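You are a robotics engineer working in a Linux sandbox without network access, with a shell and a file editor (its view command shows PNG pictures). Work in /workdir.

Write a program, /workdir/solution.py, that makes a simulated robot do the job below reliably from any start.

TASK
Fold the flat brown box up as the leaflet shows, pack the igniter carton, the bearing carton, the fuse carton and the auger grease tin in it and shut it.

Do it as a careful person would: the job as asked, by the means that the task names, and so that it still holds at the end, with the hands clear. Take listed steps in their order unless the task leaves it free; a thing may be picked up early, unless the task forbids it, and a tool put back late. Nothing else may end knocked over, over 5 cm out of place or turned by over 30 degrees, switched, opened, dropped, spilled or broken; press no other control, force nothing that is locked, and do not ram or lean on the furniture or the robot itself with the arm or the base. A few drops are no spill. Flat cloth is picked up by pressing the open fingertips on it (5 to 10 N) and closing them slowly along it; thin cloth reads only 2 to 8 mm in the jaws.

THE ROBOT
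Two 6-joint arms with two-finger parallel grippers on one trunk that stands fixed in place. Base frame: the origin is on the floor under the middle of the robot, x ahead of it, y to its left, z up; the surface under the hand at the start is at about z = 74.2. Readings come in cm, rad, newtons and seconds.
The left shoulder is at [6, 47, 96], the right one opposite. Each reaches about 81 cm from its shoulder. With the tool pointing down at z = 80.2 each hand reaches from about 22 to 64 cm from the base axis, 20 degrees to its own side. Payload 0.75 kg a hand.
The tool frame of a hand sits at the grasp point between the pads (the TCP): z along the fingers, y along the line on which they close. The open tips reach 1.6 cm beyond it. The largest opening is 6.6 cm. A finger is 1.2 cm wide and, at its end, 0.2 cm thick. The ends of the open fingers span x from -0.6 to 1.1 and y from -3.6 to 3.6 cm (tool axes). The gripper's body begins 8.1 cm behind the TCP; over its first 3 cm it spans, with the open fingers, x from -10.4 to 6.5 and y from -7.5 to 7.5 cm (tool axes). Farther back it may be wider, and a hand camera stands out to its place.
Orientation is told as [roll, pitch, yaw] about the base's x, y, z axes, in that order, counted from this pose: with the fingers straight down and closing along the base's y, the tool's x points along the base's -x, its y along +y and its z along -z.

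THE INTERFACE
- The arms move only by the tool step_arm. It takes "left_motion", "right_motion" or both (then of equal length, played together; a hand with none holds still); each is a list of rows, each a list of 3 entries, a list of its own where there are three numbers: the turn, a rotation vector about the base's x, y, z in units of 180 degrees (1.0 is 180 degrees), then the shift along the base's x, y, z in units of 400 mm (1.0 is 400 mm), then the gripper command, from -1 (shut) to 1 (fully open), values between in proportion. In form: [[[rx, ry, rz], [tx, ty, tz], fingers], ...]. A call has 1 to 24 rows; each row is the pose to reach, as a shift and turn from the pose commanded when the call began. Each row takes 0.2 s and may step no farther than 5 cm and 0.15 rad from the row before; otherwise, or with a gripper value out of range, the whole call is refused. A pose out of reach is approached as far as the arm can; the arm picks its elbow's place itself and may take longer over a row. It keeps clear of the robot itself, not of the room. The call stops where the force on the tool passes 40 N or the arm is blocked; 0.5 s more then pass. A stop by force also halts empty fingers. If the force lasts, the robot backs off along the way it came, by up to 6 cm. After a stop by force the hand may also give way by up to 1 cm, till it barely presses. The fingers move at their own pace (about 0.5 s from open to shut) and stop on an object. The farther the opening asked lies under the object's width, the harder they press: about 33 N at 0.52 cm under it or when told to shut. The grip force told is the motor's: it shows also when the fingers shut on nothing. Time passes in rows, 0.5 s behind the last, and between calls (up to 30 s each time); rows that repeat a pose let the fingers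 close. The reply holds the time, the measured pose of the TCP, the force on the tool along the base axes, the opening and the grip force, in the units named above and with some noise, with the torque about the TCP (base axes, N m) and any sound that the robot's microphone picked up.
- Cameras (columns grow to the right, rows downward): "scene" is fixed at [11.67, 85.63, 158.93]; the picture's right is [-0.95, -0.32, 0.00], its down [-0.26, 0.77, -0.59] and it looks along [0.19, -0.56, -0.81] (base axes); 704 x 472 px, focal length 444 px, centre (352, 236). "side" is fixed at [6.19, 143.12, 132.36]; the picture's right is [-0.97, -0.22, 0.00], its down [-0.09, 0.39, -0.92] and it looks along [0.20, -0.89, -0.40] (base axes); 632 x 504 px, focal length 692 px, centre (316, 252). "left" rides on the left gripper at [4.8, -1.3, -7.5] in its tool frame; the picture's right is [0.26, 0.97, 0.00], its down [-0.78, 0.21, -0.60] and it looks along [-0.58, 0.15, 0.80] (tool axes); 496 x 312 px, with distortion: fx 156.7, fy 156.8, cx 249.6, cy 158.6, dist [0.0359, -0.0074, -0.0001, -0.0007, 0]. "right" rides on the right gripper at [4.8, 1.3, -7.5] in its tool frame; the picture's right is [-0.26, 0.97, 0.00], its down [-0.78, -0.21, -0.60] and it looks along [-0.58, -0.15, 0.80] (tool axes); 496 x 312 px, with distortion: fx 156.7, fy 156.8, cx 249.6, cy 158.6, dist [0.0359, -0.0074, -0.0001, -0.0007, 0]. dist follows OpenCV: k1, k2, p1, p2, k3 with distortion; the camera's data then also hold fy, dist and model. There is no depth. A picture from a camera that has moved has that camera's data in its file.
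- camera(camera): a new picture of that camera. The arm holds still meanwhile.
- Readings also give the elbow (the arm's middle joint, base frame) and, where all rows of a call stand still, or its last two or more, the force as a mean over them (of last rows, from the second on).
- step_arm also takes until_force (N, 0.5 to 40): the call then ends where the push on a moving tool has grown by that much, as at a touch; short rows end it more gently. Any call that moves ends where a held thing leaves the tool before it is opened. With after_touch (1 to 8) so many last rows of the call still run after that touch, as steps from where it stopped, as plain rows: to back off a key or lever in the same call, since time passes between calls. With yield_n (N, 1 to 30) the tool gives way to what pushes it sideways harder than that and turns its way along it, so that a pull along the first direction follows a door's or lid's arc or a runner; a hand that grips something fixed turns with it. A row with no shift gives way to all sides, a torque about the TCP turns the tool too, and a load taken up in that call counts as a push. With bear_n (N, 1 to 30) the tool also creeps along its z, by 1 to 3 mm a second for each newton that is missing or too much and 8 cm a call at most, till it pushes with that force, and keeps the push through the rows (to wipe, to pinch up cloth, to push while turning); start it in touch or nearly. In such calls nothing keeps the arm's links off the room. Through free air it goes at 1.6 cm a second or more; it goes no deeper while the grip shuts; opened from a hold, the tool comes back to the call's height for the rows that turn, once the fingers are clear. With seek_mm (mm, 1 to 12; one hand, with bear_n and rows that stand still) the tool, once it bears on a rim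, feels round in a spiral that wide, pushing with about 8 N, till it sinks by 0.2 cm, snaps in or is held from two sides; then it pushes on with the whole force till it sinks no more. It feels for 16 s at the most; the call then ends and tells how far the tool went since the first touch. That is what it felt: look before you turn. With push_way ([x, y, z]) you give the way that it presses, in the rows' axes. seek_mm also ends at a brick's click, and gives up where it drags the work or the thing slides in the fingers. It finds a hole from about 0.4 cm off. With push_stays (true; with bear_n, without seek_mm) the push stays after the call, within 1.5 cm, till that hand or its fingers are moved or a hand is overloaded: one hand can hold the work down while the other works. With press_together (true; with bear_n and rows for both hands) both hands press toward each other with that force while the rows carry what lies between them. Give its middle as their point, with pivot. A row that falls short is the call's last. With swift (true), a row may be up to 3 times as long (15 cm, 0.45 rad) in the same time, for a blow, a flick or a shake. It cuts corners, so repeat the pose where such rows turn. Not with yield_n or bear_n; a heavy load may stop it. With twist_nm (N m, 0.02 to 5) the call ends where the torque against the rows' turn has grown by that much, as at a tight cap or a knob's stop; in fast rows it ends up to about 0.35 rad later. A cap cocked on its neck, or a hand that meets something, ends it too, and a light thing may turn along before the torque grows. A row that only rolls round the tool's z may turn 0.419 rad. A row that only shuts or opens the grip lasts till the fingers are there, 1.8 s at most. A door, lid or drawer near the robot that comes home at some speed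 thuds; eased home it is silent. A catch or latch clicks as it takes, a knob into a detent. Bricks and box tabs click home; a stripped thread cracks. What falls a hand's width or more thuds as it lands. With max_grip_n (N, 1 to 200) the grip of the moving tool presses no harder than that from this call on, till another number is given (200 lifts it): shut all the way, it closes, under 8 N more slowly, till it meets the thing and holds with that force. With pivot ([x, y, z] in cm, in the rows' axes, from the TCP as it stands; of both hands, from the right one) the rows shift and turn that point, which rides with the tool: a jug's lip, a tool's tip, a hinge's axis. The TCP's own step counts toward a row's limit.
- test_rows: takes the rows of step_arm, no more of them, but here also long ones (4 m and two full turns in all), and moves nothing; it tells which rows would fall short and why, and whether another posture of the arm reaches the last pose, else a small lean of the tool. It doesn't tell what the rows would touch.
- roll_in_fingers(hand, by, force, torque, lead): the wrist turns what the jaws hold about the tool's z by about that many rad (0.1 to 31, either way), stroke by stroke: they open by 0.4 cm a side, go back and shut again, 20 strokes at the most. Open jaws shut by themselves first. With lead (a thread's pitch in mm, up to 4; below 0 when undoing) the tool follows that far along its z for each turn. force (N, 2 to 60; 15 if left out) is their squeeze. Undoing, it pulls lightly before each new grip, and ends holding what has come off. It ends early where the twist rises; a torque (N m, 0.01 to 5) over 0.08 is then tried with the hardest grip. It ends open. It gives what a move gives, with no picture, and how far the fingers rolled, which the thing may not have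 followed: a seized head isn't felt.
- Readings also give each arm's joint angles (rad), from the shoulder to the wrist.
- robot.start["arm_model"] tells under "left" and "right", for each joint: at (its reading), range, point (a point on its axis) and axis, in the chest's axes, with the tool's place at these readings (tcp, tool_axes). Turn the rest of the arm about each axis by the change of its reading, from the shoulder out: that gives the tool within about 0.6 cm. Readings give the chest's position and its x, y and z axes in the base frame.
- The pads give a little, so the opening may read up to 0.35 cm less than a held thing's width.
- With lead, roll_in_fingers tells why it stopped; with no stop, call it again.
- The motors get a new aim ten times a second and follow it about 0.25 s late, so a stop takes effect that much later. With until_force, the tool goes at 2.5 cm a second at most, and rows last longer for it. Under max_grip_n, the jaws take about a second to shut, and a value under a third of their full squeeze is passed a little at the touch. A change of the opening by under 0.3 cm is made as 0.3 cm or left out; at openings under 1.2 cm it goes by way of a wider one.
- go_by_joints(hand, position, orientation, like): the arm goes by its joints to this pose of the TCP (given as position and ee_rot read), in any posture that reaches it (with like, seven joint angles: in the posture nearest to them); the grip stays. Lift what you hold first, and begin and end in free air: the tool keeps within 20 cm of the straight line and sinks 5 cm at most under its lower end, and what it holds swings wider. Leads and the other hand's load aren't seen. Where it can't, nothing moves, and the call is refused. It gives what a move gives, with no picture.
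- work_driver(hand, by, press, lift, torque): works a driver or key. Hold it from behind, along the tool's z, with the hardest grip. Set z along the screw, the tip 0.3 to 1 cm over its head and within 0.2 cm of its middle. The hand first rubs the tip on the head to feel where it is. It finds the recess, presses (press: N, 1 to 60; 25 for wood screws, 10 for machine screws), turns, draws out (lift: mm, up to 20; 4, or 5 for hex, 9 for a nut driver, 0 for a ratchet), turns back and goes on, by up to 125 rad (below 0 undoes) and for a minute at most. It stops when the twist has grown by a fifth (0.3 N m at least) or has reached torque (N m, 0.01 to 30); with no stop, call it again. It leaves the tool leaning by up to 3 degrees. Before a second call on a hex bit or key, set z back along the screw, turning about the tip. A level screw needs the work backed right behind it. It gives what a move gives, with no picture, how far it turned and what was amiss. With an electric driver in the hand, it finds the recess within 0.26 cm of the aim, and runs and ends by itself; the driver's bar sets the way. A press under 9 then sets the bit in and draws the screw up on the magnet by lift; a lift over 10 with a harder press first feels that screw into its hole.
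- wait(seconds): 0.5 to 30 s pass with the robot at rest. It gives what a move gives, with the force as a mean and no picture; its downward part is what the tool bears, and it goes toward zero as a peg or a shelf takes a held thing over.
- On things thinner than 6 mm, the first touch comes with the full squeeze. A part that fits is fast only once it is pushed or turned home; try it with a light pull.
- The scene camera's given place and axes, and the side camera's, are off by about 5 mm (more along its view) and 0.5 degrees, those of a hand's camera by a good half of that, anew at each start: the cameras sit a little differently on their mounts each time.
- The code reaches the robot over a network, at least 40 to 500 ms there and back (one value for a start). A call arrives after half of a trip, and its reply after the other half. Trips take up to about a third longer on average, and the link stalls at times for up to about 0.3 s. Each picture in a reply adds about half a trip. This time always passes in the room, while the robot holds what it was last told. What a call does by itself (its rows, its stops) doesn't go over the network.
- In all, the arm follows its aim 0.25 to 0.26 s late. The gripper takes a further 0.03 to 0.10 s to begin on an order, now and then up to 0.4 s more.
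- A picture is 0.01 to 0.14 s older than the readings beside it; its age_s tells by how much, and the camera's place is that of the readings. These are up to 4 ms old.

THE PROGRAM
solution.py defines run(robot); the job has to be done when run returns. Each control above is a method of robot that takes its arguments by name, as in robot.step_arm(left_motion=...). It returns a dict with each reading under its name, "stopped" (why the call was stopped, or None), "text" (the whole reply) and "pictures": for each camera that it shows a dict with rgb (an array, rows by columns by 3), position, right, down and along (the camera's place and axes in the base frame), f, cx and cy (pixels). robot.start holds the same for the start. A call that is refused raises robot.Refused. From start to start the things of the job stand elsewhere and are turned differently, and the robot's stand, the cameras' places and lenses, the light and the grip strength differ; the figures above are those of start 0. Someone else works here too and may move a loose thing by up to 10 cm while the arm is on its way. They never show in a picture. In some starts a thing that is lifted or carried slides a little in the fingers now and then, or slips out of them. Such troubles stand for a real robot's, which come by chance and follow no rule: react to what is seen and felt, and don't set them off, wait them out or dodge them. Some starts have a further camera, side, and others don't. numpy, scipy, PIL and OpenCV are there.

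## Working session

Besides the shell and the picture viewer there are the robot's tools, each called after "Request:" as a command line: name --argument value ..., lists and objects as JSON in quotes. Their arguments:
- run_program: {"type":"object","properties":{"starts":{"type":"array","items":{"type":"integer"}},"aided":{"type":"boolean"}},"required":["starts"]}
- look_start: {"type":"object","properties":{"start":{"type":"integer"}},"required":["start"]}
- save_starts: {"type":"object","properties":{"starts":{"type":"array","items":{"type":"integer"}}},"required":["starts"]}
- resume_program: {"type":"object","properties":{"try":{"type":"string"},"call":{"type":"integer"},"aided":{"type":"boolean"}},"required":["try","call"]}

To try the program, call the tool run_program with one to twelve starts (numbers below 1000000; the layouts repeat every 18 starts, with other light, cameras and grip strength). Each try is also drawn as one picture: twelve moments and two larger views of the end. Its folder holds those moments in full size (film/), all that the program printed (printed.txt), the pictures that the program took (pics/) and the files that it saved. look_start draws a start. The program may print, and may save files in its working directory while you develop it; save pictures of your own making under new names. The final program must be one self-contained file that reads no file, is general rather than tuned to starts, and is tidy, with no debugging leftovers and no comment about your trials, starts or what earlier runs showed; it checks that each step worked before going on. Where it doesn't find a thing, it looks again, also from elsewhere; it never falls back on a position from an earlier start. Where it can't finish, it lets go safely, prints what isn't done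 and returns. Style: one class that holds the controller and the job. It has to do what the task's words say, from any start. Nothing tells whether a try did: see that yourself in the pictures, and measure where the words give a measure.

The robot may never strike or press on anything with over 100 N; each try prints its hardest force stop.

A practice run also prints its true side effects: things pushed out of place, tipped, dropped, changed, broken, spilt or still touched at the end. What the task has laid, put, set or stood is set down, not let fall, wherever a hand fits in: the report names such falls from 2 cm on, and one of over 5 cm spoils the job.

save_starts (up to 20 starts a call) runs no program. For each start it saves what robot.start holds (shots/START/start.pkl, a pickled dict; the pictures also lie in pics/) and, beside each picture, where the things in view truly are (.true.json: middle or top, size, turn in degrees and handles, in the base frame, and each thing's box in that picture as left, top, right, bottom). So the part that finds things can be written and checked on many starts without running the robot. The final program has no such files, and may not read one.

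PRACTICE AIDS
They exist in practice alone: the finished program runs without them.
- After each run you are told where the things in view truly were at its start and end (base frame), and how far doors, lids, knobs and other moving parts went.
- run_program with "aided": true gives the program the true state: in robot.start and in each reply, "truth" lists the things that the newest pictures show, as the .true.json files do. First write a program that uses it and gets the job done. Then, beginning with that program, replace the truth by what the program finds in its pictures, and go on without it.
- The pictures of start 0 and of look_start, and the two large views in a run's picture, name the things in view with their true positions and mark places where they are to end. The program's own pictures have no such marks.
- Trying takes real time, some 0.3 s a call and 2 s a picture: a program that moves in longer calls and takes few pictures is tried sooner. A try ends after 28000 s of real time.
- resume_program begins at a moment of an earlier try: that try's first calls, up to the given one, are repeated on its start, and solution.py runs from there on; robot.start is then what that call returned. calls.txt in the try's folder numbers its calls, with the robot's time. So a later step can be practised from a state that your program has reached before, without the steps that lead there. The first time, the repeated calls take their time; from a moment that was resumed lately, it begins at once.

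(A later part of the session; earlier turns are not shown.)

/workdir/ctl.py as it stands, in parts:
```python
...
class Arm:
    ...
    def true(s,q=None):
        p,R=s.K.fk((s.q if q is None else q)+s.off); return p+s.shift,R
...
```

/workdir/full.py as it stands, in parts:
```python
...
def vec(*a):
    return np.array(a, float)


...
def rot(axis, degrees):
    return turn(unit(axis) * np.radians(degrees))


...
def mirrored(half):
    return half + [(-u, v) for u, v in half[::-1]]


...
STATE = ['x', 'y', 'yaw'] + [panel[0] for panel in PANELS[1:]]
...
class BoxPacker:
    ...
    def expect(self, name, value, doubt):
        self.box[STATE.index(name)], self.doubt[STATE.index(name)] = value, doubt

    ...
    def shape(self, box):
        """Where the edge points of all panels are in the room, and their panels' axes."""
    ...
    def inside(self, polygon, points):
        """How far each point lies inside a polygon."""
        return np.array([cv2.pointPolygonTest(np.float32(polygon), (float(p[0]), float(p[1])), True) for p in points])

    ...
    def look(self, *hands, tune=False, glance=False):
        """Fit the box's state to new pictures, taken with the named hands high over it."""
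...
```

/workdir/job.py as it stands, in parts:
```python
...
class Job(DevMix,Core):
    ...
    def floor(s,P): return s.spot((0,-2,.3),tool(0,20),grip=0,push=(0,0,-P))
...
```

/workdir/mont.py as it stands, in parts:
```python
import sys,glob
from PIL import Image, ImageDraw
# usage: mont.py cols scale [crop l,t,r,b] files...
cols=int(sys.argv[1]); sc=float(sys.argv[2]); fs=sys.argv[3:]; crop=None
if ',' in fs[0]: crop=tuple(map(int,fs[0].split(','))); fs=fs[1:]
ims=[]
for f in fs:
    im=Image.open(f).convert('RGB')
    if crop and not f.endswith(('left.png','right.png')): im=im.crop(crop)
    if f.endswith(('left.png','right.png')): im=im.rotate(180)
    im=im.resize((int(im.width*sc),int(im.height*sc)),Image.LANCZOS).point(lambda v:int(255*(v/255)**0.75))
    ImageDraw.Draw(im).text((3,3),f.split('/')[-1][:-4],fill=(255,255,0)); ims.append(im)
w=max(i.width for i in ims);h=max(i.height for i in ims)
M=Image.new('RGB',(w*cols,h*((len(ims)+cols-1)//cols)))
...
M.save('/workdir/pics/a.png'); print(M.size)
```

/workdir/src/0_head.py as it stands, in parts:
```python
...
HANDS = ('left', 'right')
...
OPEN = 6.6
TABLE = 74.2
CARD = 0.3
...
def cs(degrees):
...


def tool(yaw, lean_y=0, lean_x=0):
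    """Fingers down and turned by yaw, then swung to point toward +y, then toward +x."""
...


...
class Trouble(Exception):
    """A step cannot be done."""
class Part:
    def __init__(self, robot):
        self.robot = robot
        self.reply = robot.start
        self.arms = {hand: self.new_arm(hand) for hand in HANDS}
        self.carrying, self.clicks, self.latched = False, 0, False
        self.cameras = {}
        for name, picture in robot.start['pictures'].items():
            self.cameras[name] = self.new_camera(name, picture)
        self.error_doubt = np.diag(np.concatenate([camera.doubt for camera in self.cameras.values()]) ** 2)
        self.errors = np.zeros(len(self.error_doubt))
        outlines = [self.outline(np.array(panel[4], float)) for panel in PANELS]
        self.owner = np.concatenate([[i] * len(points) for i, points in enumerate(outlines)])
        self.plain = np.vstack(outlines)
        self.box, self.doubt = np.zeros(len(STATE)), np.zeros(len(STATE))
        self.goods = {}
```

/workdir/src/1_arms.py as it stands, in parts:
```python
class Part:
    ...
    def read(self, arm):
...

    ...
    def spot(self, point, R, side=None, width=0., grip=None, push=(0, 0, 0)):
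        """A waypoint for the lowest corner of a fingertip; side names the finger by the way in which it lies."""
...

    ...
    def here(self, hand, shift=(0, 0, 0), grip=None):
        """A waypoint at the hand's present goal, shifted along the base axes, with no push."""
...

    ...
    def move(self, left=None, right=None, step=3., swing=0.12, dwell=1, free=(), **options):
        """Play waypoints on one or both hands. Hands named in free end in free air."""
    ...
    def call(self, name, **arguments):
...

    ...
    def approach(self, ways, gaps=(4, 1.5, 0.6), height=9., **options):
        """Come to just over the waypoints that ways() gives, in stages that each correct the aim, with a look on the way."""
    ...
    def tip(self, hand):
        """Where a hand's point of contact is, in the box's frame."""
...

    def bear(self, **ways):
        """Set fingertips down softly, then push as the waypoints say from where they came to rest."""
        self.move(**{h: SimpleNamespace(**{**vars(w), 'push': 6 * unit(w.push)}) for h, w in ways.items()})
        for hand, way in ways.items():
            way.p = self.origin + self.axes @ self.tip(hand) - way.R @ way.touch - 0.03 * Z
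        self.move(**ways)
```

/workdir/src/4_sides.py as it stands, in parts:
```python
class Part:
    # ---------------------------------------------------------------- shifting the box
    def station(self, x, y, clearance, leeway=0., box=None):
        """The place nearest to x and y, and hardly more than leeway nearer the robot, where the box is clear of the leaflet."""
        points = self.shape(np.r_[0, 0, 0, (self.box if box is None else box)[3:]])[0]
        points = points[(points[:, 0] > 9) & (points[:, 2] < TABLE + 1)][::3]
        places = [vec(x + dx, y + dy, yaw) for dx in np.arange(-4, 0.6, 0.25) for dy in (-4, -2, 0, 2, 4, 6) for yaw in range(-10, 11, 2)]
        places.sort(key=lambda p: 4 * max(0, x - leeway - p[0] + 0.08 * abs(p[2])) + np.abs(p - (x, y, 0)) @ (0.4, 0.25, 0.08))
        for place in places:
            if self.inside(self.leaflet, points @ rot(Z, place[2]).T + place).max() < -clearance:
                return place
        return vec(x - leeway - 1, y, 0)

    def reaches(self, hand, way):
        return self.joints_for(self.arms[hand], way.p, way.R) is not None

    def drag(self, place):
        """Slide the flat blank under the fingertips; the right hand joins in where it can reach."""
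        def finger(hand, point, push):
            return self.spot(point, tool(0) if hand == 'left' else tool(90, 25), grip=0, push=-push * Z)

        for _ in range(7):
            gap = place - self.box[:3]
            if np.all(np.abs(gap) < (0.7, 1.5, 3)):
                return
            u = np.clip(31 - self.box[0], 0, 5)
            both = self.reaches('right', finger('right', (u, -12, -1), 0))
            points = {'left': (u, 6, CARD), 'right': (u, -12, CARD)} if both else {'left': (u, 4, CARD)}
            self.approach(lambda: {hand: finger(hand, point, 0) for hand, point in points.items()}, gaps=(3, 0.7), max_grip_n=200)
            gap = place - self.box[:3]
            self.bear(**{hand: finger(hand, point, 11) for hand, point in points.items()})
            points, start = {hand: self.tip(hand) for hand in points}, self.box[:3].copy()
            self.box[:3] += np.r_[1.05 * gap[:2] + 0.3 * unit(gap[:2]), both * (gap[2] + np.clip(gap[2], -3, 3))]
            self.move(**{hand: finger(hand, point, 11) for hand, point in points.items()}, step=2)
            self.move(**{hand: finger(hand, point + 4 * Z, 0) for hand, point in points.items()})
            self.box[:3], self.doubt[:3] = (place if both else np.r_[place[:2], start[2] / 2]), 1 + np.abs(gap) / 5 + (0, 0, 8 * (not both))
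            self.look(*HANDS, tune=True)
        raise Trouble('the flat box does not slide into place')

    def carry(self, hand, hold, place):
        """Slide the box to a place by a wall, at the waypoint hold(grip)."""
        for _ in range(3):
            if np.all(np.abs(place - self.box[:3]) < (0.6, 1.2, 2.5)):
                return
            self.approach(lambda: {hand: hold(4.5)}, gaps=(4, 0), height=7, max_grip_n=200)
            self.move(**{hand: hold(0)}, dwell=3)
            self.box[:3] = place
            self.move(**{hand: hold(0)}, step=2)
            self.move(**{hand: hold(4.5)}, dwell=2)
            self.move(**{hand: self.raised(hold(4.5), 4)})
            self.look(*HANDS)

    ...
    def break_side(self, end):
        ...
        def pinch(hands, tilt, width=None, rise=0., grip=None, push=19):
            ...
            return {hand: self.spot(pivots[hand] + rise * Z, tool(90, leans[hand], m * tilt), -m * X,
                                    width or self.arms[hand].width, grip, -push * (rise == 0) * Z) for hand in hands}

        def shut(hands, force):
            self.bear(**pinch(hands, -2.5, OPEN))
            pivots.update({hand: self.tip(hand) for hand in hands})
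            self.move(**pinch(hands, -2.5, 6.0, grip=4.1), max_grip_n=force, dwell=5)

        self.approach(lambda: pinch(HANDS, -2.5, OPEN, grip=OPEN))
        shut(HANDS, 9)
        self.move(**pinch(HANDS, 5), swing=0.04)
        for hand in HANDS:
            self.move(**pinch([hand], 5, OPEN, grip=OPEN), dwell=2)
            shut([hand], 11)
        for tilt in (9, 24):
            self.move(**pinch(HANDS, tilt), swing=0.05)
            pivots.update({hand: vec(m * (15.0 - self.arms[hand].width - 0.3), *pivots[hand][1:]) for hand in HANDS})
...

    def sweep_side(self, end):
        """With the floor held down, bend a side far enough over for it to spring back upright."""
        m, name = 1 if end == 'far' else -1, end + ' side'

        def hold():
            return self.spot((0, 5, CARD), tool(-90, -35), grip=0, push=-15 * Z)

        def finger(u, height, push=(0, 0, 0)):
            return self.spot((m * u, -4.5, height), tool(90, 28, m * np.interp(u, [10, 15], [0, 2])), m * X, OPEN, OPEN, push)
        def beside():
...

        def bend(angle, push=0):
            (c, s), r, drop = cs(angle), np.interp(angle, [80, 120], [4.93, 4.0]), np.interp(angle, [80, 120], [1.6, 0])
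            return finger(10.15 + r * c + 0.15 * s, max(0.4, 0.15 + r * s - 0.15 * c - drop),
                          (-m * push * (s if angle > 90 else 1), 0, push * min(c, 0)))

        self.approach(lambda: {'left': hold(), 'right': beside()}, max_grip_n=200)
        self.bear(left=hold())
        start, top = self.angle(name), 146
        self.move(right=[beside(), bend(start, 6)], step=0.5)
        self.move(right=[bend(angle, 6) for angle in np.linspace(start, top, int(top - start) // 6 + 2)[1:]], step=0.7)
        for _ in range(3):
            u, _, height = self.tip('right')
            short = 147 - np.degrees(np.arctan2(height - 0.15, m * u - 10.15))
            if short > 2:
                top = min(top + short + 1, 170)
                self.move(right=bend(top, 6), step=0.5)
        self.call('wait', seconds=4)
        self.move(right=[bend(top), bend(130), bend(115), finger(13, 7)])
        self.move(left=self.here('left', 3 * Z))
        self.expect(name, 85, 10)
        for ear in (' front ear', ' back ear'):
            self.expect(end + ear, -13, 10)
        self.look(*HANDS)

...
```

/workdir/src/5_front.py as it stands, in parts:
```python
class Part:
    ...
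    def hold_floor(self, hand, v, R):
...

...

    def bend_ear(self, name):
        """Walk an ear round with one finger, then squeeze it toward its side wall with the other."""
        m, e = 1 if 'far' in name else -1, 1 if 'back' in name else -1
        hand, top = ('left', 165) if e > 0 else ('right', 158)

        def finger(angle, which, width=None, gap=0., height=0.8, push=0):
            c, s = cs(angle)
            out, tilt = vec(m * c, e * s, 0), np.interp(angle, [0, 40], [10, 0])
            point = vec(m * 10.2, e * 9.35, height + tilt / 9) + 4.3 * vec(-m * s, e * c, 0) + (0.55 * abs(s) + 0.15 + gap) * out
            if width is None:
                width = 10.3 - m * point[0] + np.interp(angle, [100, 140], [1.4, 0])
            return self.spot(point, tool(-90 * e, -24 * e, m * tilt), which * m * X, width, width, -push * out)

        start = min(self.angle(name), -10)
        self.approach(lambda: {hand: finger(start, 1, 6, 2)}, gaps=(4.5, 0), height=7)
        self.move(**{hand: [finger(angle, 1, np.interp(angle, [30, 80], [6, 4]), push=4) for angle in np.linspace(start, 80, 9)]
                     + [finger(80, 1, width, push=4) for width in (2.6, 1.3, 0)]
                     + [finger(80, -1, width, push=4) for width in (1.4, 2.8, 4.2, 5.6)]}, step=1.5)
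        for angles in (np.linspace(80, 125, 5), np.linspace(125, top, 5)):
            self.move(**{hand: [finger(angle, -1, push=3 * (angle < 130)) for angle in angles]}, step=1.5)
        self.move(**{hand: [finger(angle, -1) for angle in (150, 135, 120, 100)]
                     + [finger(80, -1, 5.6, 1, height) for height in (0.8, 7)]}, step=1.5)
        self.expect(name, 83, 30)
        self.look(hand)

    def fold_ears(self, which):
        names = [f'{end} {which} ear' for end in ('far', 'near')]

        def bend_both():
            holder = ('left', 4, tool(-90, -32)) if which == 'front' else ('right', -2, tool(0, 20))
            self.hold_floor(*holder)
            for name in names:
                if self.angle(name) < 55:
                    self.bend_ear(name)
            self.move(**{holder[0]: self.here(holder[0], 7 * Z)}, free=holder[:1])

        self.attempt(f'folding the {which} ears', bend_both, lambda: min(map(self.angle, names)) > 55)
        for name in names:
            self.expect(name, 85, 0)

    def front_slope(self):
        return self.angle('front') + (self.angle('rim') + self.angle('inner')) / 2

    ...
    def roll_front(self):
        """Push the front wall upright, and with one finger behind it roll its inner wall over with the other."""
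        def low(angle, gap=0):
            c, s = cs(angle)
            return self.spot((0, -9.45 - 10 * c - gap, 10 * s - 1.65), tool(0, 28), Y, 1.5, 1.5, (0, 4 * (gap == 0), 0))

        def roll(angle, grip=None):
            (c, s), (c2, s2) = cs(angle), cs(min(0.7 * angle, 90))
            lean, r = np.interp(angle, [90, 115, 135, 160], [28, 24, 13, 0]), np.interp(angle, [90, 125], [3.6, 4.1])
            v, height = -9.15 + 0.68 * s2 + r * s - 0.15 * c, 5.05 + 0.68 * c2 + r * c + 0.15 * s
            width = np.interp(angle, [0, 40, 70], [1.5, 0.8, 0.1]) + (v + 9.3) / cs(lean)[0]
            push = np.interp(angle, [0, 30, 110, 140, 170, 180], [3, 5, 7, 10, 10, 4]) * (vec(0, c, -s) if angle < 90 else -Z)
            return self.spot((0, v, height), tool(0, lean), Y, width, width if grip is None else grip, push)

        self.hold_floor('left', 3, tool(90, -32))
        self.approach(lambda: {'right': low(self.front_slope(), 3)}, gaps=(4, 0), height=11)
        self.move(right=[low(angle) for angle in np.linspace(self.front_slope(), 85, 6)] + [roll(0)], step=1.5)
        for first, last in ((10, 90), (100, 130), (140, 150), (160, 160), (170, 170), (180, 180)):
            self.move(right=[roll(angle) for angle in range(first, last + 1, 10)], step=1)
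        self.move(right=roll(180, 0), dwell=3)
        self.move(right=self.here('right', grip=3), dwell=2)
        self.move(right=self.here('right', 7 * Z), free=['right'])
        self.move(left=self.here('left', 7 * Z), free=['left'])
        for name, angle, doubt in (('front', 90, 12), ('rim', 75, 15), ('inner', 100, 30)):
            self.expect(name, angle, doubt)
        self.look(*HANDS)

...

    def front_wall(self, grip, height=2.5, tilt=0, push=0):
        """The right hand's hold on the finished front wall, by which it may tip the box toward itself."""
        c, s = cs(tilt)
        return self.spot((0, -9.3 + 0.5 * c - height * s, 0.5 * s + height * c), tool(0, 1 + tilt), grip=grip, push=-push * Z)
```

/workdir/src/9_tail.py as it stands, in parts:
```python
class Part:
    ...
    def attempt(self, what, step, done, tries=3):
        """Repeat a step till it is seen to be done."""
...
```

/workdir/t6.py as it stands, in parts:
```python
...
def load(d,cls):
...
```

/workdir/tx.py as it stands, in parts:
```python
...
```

```bash
cd /workdir && python3 tx.py 065_start3 317 380; grep -l "click" runs/0[2-5]*/log.txt
```

```text
317 move L 0.2 3.9 7.4 F-1,0,-2 w0.00 R -2.2 -11.9 22.1 F4,4,0 w6.58 x=35.1 y=7.2 yaw=5.07 fS=86.9 fFE=82.6 fBE=-33.9 nS=80.1 nFE=53.7 nBE=-14
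318 move L 9.7 -0.8 8.9 F-4,4,0 w3.50 R 4.9 -20.9 8.9 F0,1,2 w4.97 
319 move L 10.3 -1.0 6.6 F0,1,2 w3.50 R 5.6 -21.8 4.4 F1,-1,2 w4.97 
323 move L 10.4 -1.0 2.9 F1,-1,2 w3.50 R 5.6 -21.8 0.5 F0,0,2 w4.97 
324 move L 10.4 -0.8 2.6 F-2,2,5 w0.19 R 5.5 -21.8 0.3 F1,0,1 w4.97 x=35 fS=88.8
325 move L 10.4 -0.9 5.0 F5,-4,-3 w0.18 R 5.5 -21.7 0.3 F0,1,2 w4.97 x=35.2 y=7 fS=87.1 tilt=4
326 move L 10.4 -0.9 5.0 F4,-4,-2 w0.18 R 5.7 -18.2 0.5 F-3,-3,2 w4.97 FW=-1
327 move L 10.2 -0.4 2.4 F-4,5,16 w0.18 R 5.6 -18.2 0.4 F-3,-3,0 w4.98 x=34.9 y=7.6 FW=6.7 WT=3.3 IW=2.7 fS=88.6
328 move L 10.2 -0.4 2.4 F-3,4,16 w0.18 R 5.6 -10.6 8.8 F-2,-7,0 w4.99 FW=72 WT=8.2 IW=7.2 fS=88.7 fFE=88.2 nS=69.8 nFE=82.3
329 move L 10.2 -0.4 2.5 F-3,3,16 w0.18 R 5.6 -21.3 2.8 F4,2,-2 w4.97 FW=31.4 WT=1.2 IW=1.2 fFE=83.3 nS=70.9 nFE=58.3
330 move L 9.9 -0.4 1.5 F3,-2,0 w2.98 R 5.6 -21.4 3.0 F3,2,-1 w4.97 
331 move L 10.5 -0.9 7.8 F-1,1,-3 w2.98 R 5.6 -21.4 3.0 F2,3,-2 w4.97 
332 move L 1.4 15.0 21.8 F3,-3,0 w6.58 R -2.1 -11.6 22.1 F0,0,-3 w6.58 
337 move L 0.1 3.0 3.4 F0,0,2 w0.00 R -2.0 -12.0 22.3 F0,1,-2 w6.58 
341 move L 0.0 2.8 1.2 F-2,3,2 w0.00 R -2.0 -11.9 22.3 F1,1,-1 w6.58 
342 move L -0.0 3.0 0.3 F1,2,7 w0.00 R -2.0 -11.9 22.3 F0,0,-1 w6.58 FW=31.2 nS=71.3 nFE=58.4 nBE=-13.9
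343 move L -0.1 3.2 0.1 F3,-5,16 w0.00 R -2.0 -11.8 22.4 F1,2,-1 w6.58 x=34.8
344 move L -0.0 3.1 0.3 F2,0,18 w0.00 R -0.0 -20.5 8.0 F1,0,2 w1.48 
348 move L 0.1 3.2 0.2 F2,0,18 w0.00 R 0.1 -20.7 4.1 F0,0,1 w1.48 
349 move L 0.1 3.2 0.2 F1,-2,20 w0.00 R 0.1 -9.3 9.3 F-3,-5,0 w1.45 y=7.7 FW=84.6 WT=6 IW=5.1 fS=86.8 fFE=89 nS=71 nFE=87.6 nBE=-13.8
350 move L 0.1 3.2 0.2 F1,-2,19 w0.00 R -0.0 -5.0 5.1 F-1,-1,5 w4.92 FW=84.2 WT=82.2 IW=13.4 fS=87.4 nS=87.2 nFE=89.9
351 move L 0.1 3.2 0.2 F2,-3,18 w0.00 R -0.1 -5.5 1.9 F-2,-2,5 w4.33 FW=87.8 WT=90.6 IW=49.2 fS=89.7 fFE=89.8 nS=89.6 nFE=89.5
352 move L 0.1 3.2 0.2 F1,-2,19 w0.00 R -0.3 -6.4 0.7 F-3,-2,4 w3.14 FW=88.7 WT=97.1 IW=61.8 fS=90 fFE=89.5 nS=90
353 move L 0.0 3.2 0.2 F3,-6,14 w0.00 R -0.4 -6.7 0.7 F-3,1,4 w2.54 y=7.6 WT=96.6 IW=62.6
354 move L 0.1 3.2 0.2 F2,-3,15 w0.00 R -0.4 -7.3 0.7 F5,14,0 w1.92 WT=80.9 IW=85.8
355 move L 0.1 3.2 0.2 F2,-2,18 w0.00 R -0.4 -8.0 0.8 F3,10,0 w1.10 FW=89.7 WT=69.9 IW=107 fFE=89.6 nS=89.9 nFE=89.6
356 move L 0.1 3.2 0.2 F2,-3,18 w0.00 R -0.4 -8.1 0.8 F1,8,-1 w0.82 FW=90 WT=70.2 IW=110
357 move L 0.1 3.2 0.2 F1,-3,16 w0.00 R -0.0 -8.5 0.8 F0,0,-2 w3.02 FW=89.8 WT=69.7 IW=108
358 move L 0.1 3.2 0.2 F1,-2,17 w0.00 R 0.1 -8.3 8.1 F1,1,-2 w3.02 
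359 move L 0.1 3.0 7.1 F0,0,-2 w0.00 R 0.2 -8.3 8.2 F1,2,-2 w3.02 x=34.6 y=7.8 FW=50.3 WT=51.6 IW=61.9 fFE=87.2 nS=84.5 nFE=82.7
360 move L 1.3 15.1 21.9 F0,-1,-3 w6.58 R -2.3 -12.0 21.7 F3,4,0 w6.60 
365 move L -0.1 3.0 3.5 F2,1,2 w0.00 R -2.1 -12.4 21.9 F1,4,0 w6.60 
369 move L 0.0 2.9 1.1 F-2,2,2 w0.00 R -2.2 -12.4 21.9 F1,3,1 w6.60 
370 move L 0.0 2.8 0.3 F-2,3,6 w0.00 R -2.2 -12.4 21.9 F2,2,-1 w6.60 x=34.7 y=7.7 IW=61.8
371 move L -0.1 2.9 0.3 F3,-3,16 w0.00 R -2.2 -12.4 22.0 F2,3,0 w6.60 FW=50.2
372 move L -0.0 2.9 0.3 F4,-3,17 w0.00 R -0.1 -9.4 11.7 F1,1,2 w1.52 
376 move L 0.1 3.0 0.3 F3,-3,17 w0.00 R 0.1 -9.3 7.8 F1,1,2 w1.52 nS=84.4 nFE=82.6
377 move L 0.0 3.1 0.2 F2,-4,16 w0.00 R -0.1 -9.0 9.4 F-1,0,-2 w1.52 x=34.6
378 move L 0.1 3.1 0.2 F3,0,17 w0.00 R -0.3 -4.5 7.5 F-11,-15,26 w4.91 x=34.7 y=7.8 FW=58.4 WT=58.6 IW=61.7 fS=90.2 fFE=112 nS=90.3 nFE=101
379 move L 0.1 3.1 0.2 F-3,4,8 w0.00 R -0.3 -4.4 7.3 F2,3,6 w5.20 FW=61.1 WT=58.5 IW=61.2 fS=90.7 fFE=92.4 nS=90.1 nFE=95.4
380 move L 0.1 3.1 0.3 F2,-2,1 w1.50 R -0.2 -4.1 7.8 F-2,-2,0 w6.60 FW=55.6 WT=57.2 IW=61.6 fS=90.6 fFE=88 nS=89 nFE=86.9
runs/042_start4/log.txt
```

```bash
cd /workdir && cat > t9.py <<'E'
import glob,json,numpy as np,pickle
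from full import *
class R: pass
for n in range(18):
    T={}
    for p in sorted(glob.glob(f'shots/{n}/pics/*.true.json')):
        for t in json.load(open(p))['things']: T[t['name']]=t
    r=R(); r.start=pickle.load(open(f'shots/{n}/start.pkl','rb')); s=BoxPacker(r)
    t=T.get('box leaflet')
    if not t: print(n,'none'); continue
    L=np.float32(np.array(mirrored([(21,-9.6),(21,9.6)]))@rot(Z,t['yaw'])[:2,:2].T+t['centre'][:2])
    box=np.where(np.equal(STATE,'far side'),90.,0); P=s.shape(box)[0]; P=P[(P[:,0]>9)]
    o=[]
    for yaw in (0,4,8,12,16):
        best=max((-s.inside(L,P@rot(Z,yaw).T+vec(40.5+.09*yaw,y,0)).max(),y) for y in (1,3,5,7,9))
        o.append('%d:%.1f@%d'%(yaw,*best))
    print(n,t['centre'],t['yaw'],t.get('size'),*o)
E
python3 t9.py
```

```text
0 [66.6, 29.3, 87.5] -101.0 [42.0, 19.3, 26.5] 0:2.3@9 4:2.5@5 8:3.0@1 12:3.2@1 16:3.3@1
1 none
2 none
3 [62.9, 17.9, 87.5] -101.0 [42.0, 19.3, 26.5] 0:-1.0@9 4:-1.3@1 8:-1.7@1 12:-2.1@1 16:-2.5@1
4 none
5 none
6 none
7 [62.1, 31.1, 87.5] -88.0 [42.0, 19.3, 26.5] 0:-1.8@1 4:-0.4@1 8:0.6@1 12:1.7@1 16:2.9@1
8 [64.6, 27.3, 87.5] -103.0 [42.0, 19.3, 26.5] 0:-0.1@9 4:0.1@1 8:0.2@1 12:0.3@1 16:0.3@1
9 [60.7, 19.2, 87.5] -87.0 [42.0, 19.3, 26.5] 0:-3.8@1 4:-2.3@1 8:-1.3@1 12:-0.4@1 16:-0.9@1
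10 none
11 none
12 none
13 none
14 [60.8, 16.9, 87.5] -92.0 [42.0, 19.3, 26.5] 0:-2.7@9 4:-1.7@9 8:-1.4@1 12:-2.0@1 16:-2.5@1
15 none
16 none
17 none
```

```bash
cd /workdir && ls runs/065_start14/pics | tail -12; python3 mont.py 2 1.0 $(ls runs/065_start14/pics/*scene.png | tail -1) $(ls runs/065_start14/pics/*left.png | tail -1) $(ls runs/065_start14/pics/*right.png | tail -1) $(ls runs/065_start3/pics/*side.png | tail -1)
```

```text
247_left.json
247_left.png
248_right.json
248_right.png
255_scene.json
255_scene.png
256_right.json
256_right.png
257_left.json
257_left.png
258_side.json
258_side.png
(1408, 1008)
```

View /workdir/pics/a.png

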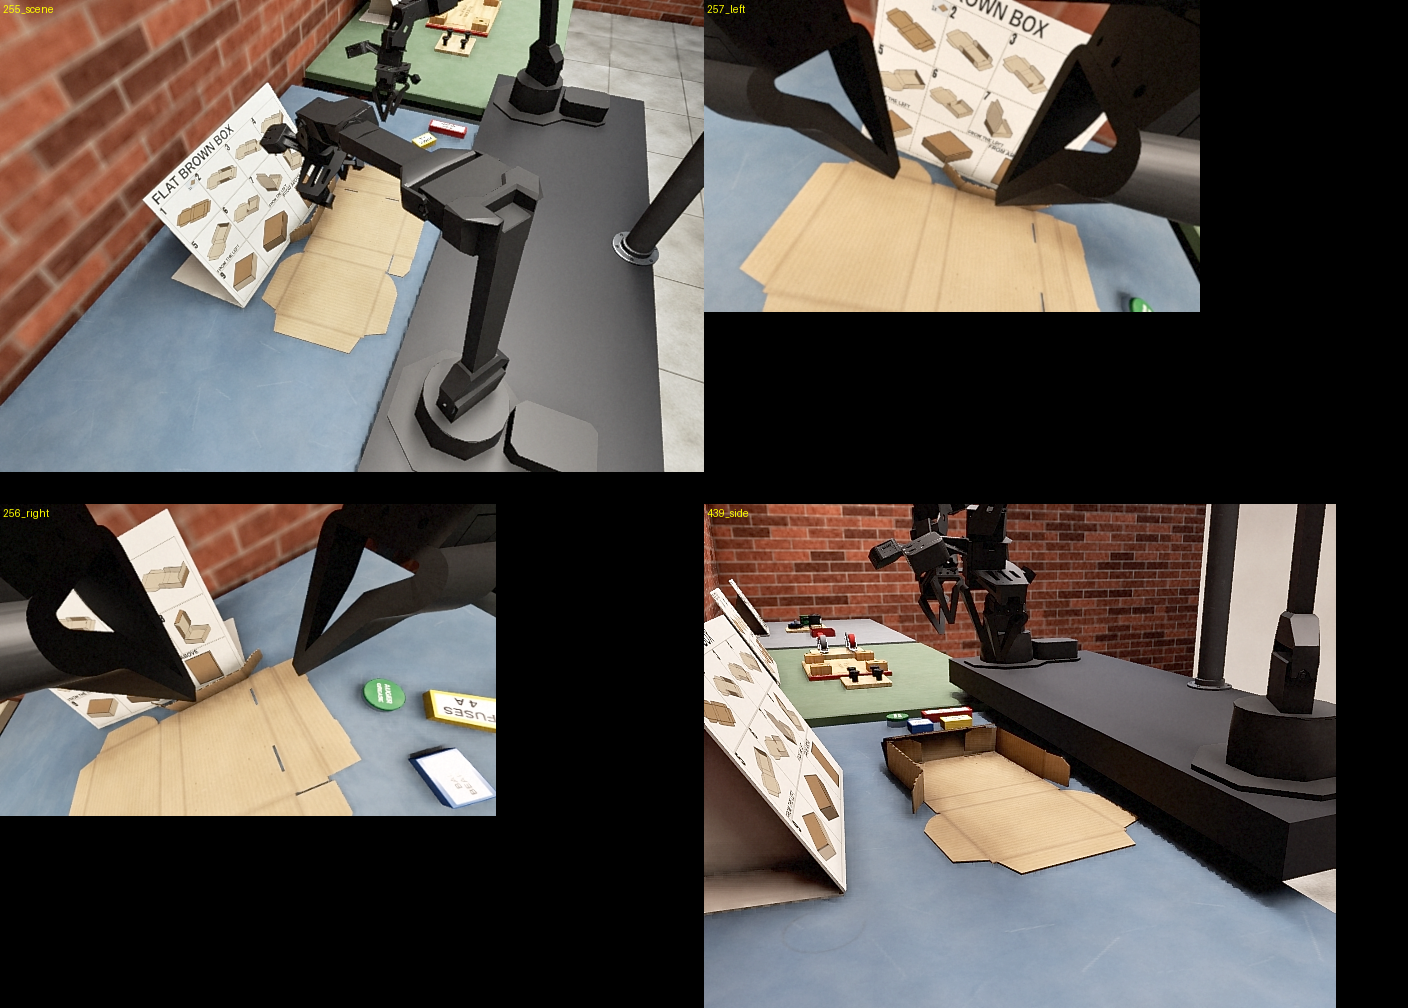

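```bash
cd /workdir && python3 - <<'E'
import re
def sub(f,a,b):
    s=open(f).read(); assert s.count(a)==1,(f,a,s.count(a)); open(f,'w').write(s.replace(a,b))
f='src/4_sides.py'
s=open(f).read()
a=s.index('    def station('); b=s.index('    def reaches(')
s=s[:a]+'''    def station(self, x, y, clearance, stiff=0.4, box=None):
        """A place near x and y that keeps the box off the leaflet; stiff tells how much it matters to stay as far out as x."""
        points = self.shape(np.r_[0, 0, 0, (self.box if box is None else box)[3:]])[0]
        points = points[(points[:, 0] > 9) & (points[:, 2] < TABLE + 1)][::3]

        def cost(place):
            crowding = clearance + self.inside(self.leaflet, points @ rot(Z, place[2]).T + place).max()
            return 3 * max(0, crowding) + stiff * max(0, x + 0.1 * abs(place[2]) - place[0]) + np.abs(place - (x, y, 0)) @ (0.3, 0.2, 0.06)

        return min((vec(x + dx, y + dy, yaw) for dx in np.arange(-4, 1.3, 0.25) for dy in range(-4, 5, 2) for yaw in range(-6, 13, 2)), key=cost)

'''+s[b:]
s=s.replace('''        for _ in range(7):
            gap = place - self.box[:3]
            if np.all(np.abs(gap) < (0.7, 1.5, 3)):
                return''','''        for patience in np.linspace(1, 2.5, 8):
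            gap = place - self.box[:3]
            if np.all(np.abs(gap) < patience * vec(0.7, 1.5, 3)):
                return''')
s=s.replace("{'left': (u, 6, CARD), 'right'","{'left': (u, 19, CARD), 'right'")
s=s.replace("both * (gap[2] + np.clip(gap[2], -3, 3))]","both * (gap[2] + np.clip(gap[2], -2, 2))]")
s=s.replace("np.abs(place - self.box[:3]) < (0.6, 1.2, 2.5)","np.abs(place - self.box[:3]) < (0.45, 1.2, 2.5)")
a=s.index("        self.approach(lambda: pinch(HANDS, -2.5, OPEN, grip=OPEN))"); b=s.index('    def sweep_side(')
s=s[:a]+'''        def let_go(hand, tilt):
            self.move(**pinch([hand], tilt, rise=0.1), dwell=0)
            self.move(**pinch([hand], tilt, OPEN, 0.1, OPEN), dwell=2)

        self.approach(lambda: pinch(HANDS, -2.5, OPEN, grip=OPEN))
        self.expect(end + ' side', 15, 15)
        shut(HANDS, 9)
        self.move(**pinch(HANDS, 5), swing=0.04)
        for hand in HANDS:
            let_go(hand, 5)
            shut([hand], 11)
        for tilt in (9, 24):
            self.move(**pinch(HANDS, tilt), swing=0.05)
            pivots.update({hand: vec(m * (15.0 - self.arms[hand].width - 0.3), *pivots[hand][1:]) for hand in HANDS})
        self.move(**pinch(['right'], 24), max_grip_n=16)
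        let_go('left', 24)
        self.move(**pinch(['left'], 24, OPEN, push=12))
        self.move(**pinch(['right'], 42), swing=0.05)
        let_go('right', 42)
        self.move(*([pinch([hand], 0, OPEN, rise)[hand] for rise in (0.3, 8)] for hand in HANDS))
        self.look(*HANDS)

'''+s[b:]
a=s.index("        start, top = self.angle(name), 146"); b=s.index("        self.move(left=self.here('left', 3 * Z))")
s=s[:a]+'''        start, top = self.angle(name), 150
        self.expect(name, 70, 25)
        self.move(right=[beside(), bend(start, 6)], step=0.5)
        self.move(right=[bend(angle, 6) for angle in np.linspace(start, top, int(top - start) // 6 + 2)[1:]], step=0.7)
        for _ in range(2):
            u, _, height = self.tip('right')
            short = furthest - np.degrees(np.arctan2(height - 0.15, m * u - 10.15))
            if short > 1.5:
                top = min(top + 1.5 * short, 170)
                self.move(right=bend(top, 6), step=0.5)
        self.move(right=self.anchored('right', bend(top, 7)), dwell=0)
        self.call('wait', seconds=12)
        self.move(right=[bend(135), bend(115), finger(13, 7)])
'''+s[b:]
s=s.replace("def sweep_side(self, end):","def sweep_side(self, end, furthest=141):")
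s=s.replace("self.expect(end + ear, -13, 10)","self.expect(end + ear, -6, 10)")
open(f,'w').write(s)

f='src/1_arms.py'
sub(f,'''        for hand, way in ways.items():
            way.p = self.origin + self.axes @ self.tip(hand) - way.R @ way.touch - 0.03 * Z
        self.move(**ways)''','''        self.move(**{h: self.anchored(h, w) for h, w in ways.items()})''')
sub(f,'''    def bear(self''','''    def anchored(self, hand, way):
        """A waypoint's posture and push, at the place where the hand has come to rest."""
        return SimpleNamespace(**{**vars(way), 'p': self.origin + self.axes @ self.tip(hand) - way.R @ way.touch - 0.03 * Z})

    def bear(self''')

f='src/5_front.py'
s=open(f).read()
a=s.index('    def bend_ear('); b=s.index('    def front_slope(')
s=s[:a]+'''    def bend_ear(self, name):
        """Walk an ear round with the outer finger, then squeeze it toward its side wall with the inner one."""
        m, e = 1 if 'far' in name else -1, 1 if 'back' in name else -1
        hand, top = ('left', 163) if e > 0 else ('right', 158)

        def finger(angle, which, width=None, gap=0., height=0.8, push=0, reach=4.3):
            c, s = cs(angle)
            out, tilt = vec(m * c, e * s, 0), np.interp(angle, [0, 40], [10, 0])
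            point = vec(m * 10.2, e * 9.35, height + tilt / 9) + reach * vec(-m * s, e * c, 0) + (0.55 * abs(s) + 0.15 + gap) * out
            if width is None:
                width = 10.3 - m * point[0] + np.interp(angle, [45, 70, 100, 140], [0.3, 1.4, 1.4, 0])
            return self.spot(point, tool(-90 * e, -24 * e, m * tilt), which * m * X, width, width, -push * out)

        start, before = np.clip(self.angle(name), -40, -8), self.box[:3].copy()
        self.approach(lambda: {hand: finger(start, 1, 6, 1.6)}, gaps=(4.5, 0), height=7)
        self.expect(name, 60, 40)
        self.move(**{hand: [finger(angle, 1, np.interp(angle, [30, 80], [6, 4]), push=4) for angle in np.linspace(start, 100, 10)]
                     + [finger(70, 1, 3), finger(50, 1, 3, 0.5), finger(40, 1, 3, 2, reach=6.6)]}, step=1.5)
        self.move(**{hand: [finger(40, -1, 3, 2, reach=6.6), finger(40, -1, 3, 0.6)]
                     + [finger(angle, -1, push=3) for angle in np.linspace(50, 125, 7)]}, step=1.5)
        self.move(**{hand: [finger(angle, -1) for angle in np.linspace(133, top, 4)]}, step=1.5, dwell=5)
        reached = m * self.tip(hand)[0] > 7.5
        self.move(**{hand: [finger(angle, -1) for angle in (150, 135, 120, 100)]
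                     + [finger(80, -1, 5.6, 1, height) for height in (0.8, 7)]}, step=1.5)
        self.expect(name, 83, 30)
        self.look(hand)
        if not reached or np.any(np.abs(self.box[:3] - before) > (1, 1, 4)):
            self.expect(name, min(self.angle(name), 50), 20)
            raise Trouble(f'the box gave way to the {name}')

    def fold_ears(self, which, y):
        names = [f'{end} {which} ear' for end in ('far', 'near')]
        holder = ('left', 4, tool(-90, -32)) if which == 'front' else ('right', -2, tool(0, 25))

        def bend_both():
            self.carry(*(('left', self.far_wall) if which == 'front' else ('right', self.front_wall)), self.station(35.7, y, 1.5, 2))
            self.hold_floor(*holder)
            for name in names:
                if self.angle(name) < 60:
                    self.bend_ear(name)
                    if self.angle(name) > 60:
                        self.expect(name, 85, 0)
            self.move(**{holder[0]: self.here(holder[0], 7 * Z)}, free=holder[:1])

        self.attempt(f'folding the {which} ears', bend_both, lambda: min(map(self.angle, names)) > 60, 4)

'''+s[b:]
a=s.index("        self.hold_floor('left', 3, tool(90, -32))"); b=s.index('    def front_wall(')
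s=s[:a]+'''        def wide(v):
            return self.spot((0, v, 3.3), tool(0, 28), -Y, OPEN, OPEN)

        self.hold_floor('left', 3, tool(90, -32))
        if self.angle('rim') + self.angle('inner') < 50:
            self.approach(lambda: {'right': low(self.front_slope(), 3)}, gaps=(4, 0), height=11)
            self.move(right=[low(angle) for angle in np.linspace(self.front_slope(), 85, 6)] + [roll(0)], step=1.5)
            self.move(right=[roll(angle) for angle in range(10, 91, 10)], step=1)
        else:
            self.approach(lambda: {'right': wide(-15.5)}, gaps=(5, 0), height=11)
            self.move(right=[wide(-9.6), roll(90)], step=1)
        for name, angle, doubt in (('front', 70, 20), ('rim', 65, 20), ('inner', 80, 25)):
            self.expect(name, angle, doubt)
        for first, last in ((100, 130), (140, 150), (160, 160), (170, 170), (180, 180)):
            self.move(right=[roll(angle) for angle in range(first, last + 1, 10)], step=1)
        self.move(right=roll(180, 0), dwell=3)
        self.click_tabs()
        self.move(left=self.here('left', 7 * Z), free=['left'])
        self.look(*HANDS)

    def click_tabs(self):
        """Stroke down the double wall with the jaws just about it, till its tabs click into the floor."""
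        def jaws(height, grip, push=0):
            return self.spot((0, -8.8, height), tool(0), grip=grip, push=-push * Z)

        self.move(right=self.here('right', grip=2.5), dwell=2)
        for width in (0.95, 0.85, 0.75, 0.6):
            if self.clicks < 2:
                self.move(right=jaws(2.2, 2.5), free=['right'])
                self.move(right=jaws(2.2, width), dwell=4)
                self.move(right=jaws(1, width, 14), step=0.3, dwell=3)
                self.move(right=jaws(1, 2.5), dwell=2)
        self.move(right=jaws(8, 2.5), free=['right'])

    def fold_front(self):
        self.attempt('lifting the front wall', self.lift_front, lambda: self.front_slope() > 20)
        self.attempt('rolling the front wall over', self.roll_front,
                     lambda: self.angle('front') > 80 and self.angle('rim') + self.angle('inner') > 150 and self.clicks > 0)
        for name, angle in (('front', 90), ('rim', 82), ('inner', 98), ('far side', 90), ('near side', 90),
                            ('far front ear', 90), ('near front ear', 90)):
            self.expect(name, angle, 0)

'''+s[b:]
open(f,'w').write(s)
sub('src/0_head.py',"self.carrying, self.clicks, self.latched = False, 0, False","self.carrying, self.clicks = False, 0")
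E
grep -n "heard" -r runs/042_start4/calls.txt | head; grep -n -i "click\|heard" runs/042_start4/log.txt | head; grep -h ">>" runs/06*/log.txt | grep -v "stopped in\|out of reach" | cut -c1-150 | sort | uniq -c | sort -rn | head
```

```text
4:   >> 143 heard: click, click
```

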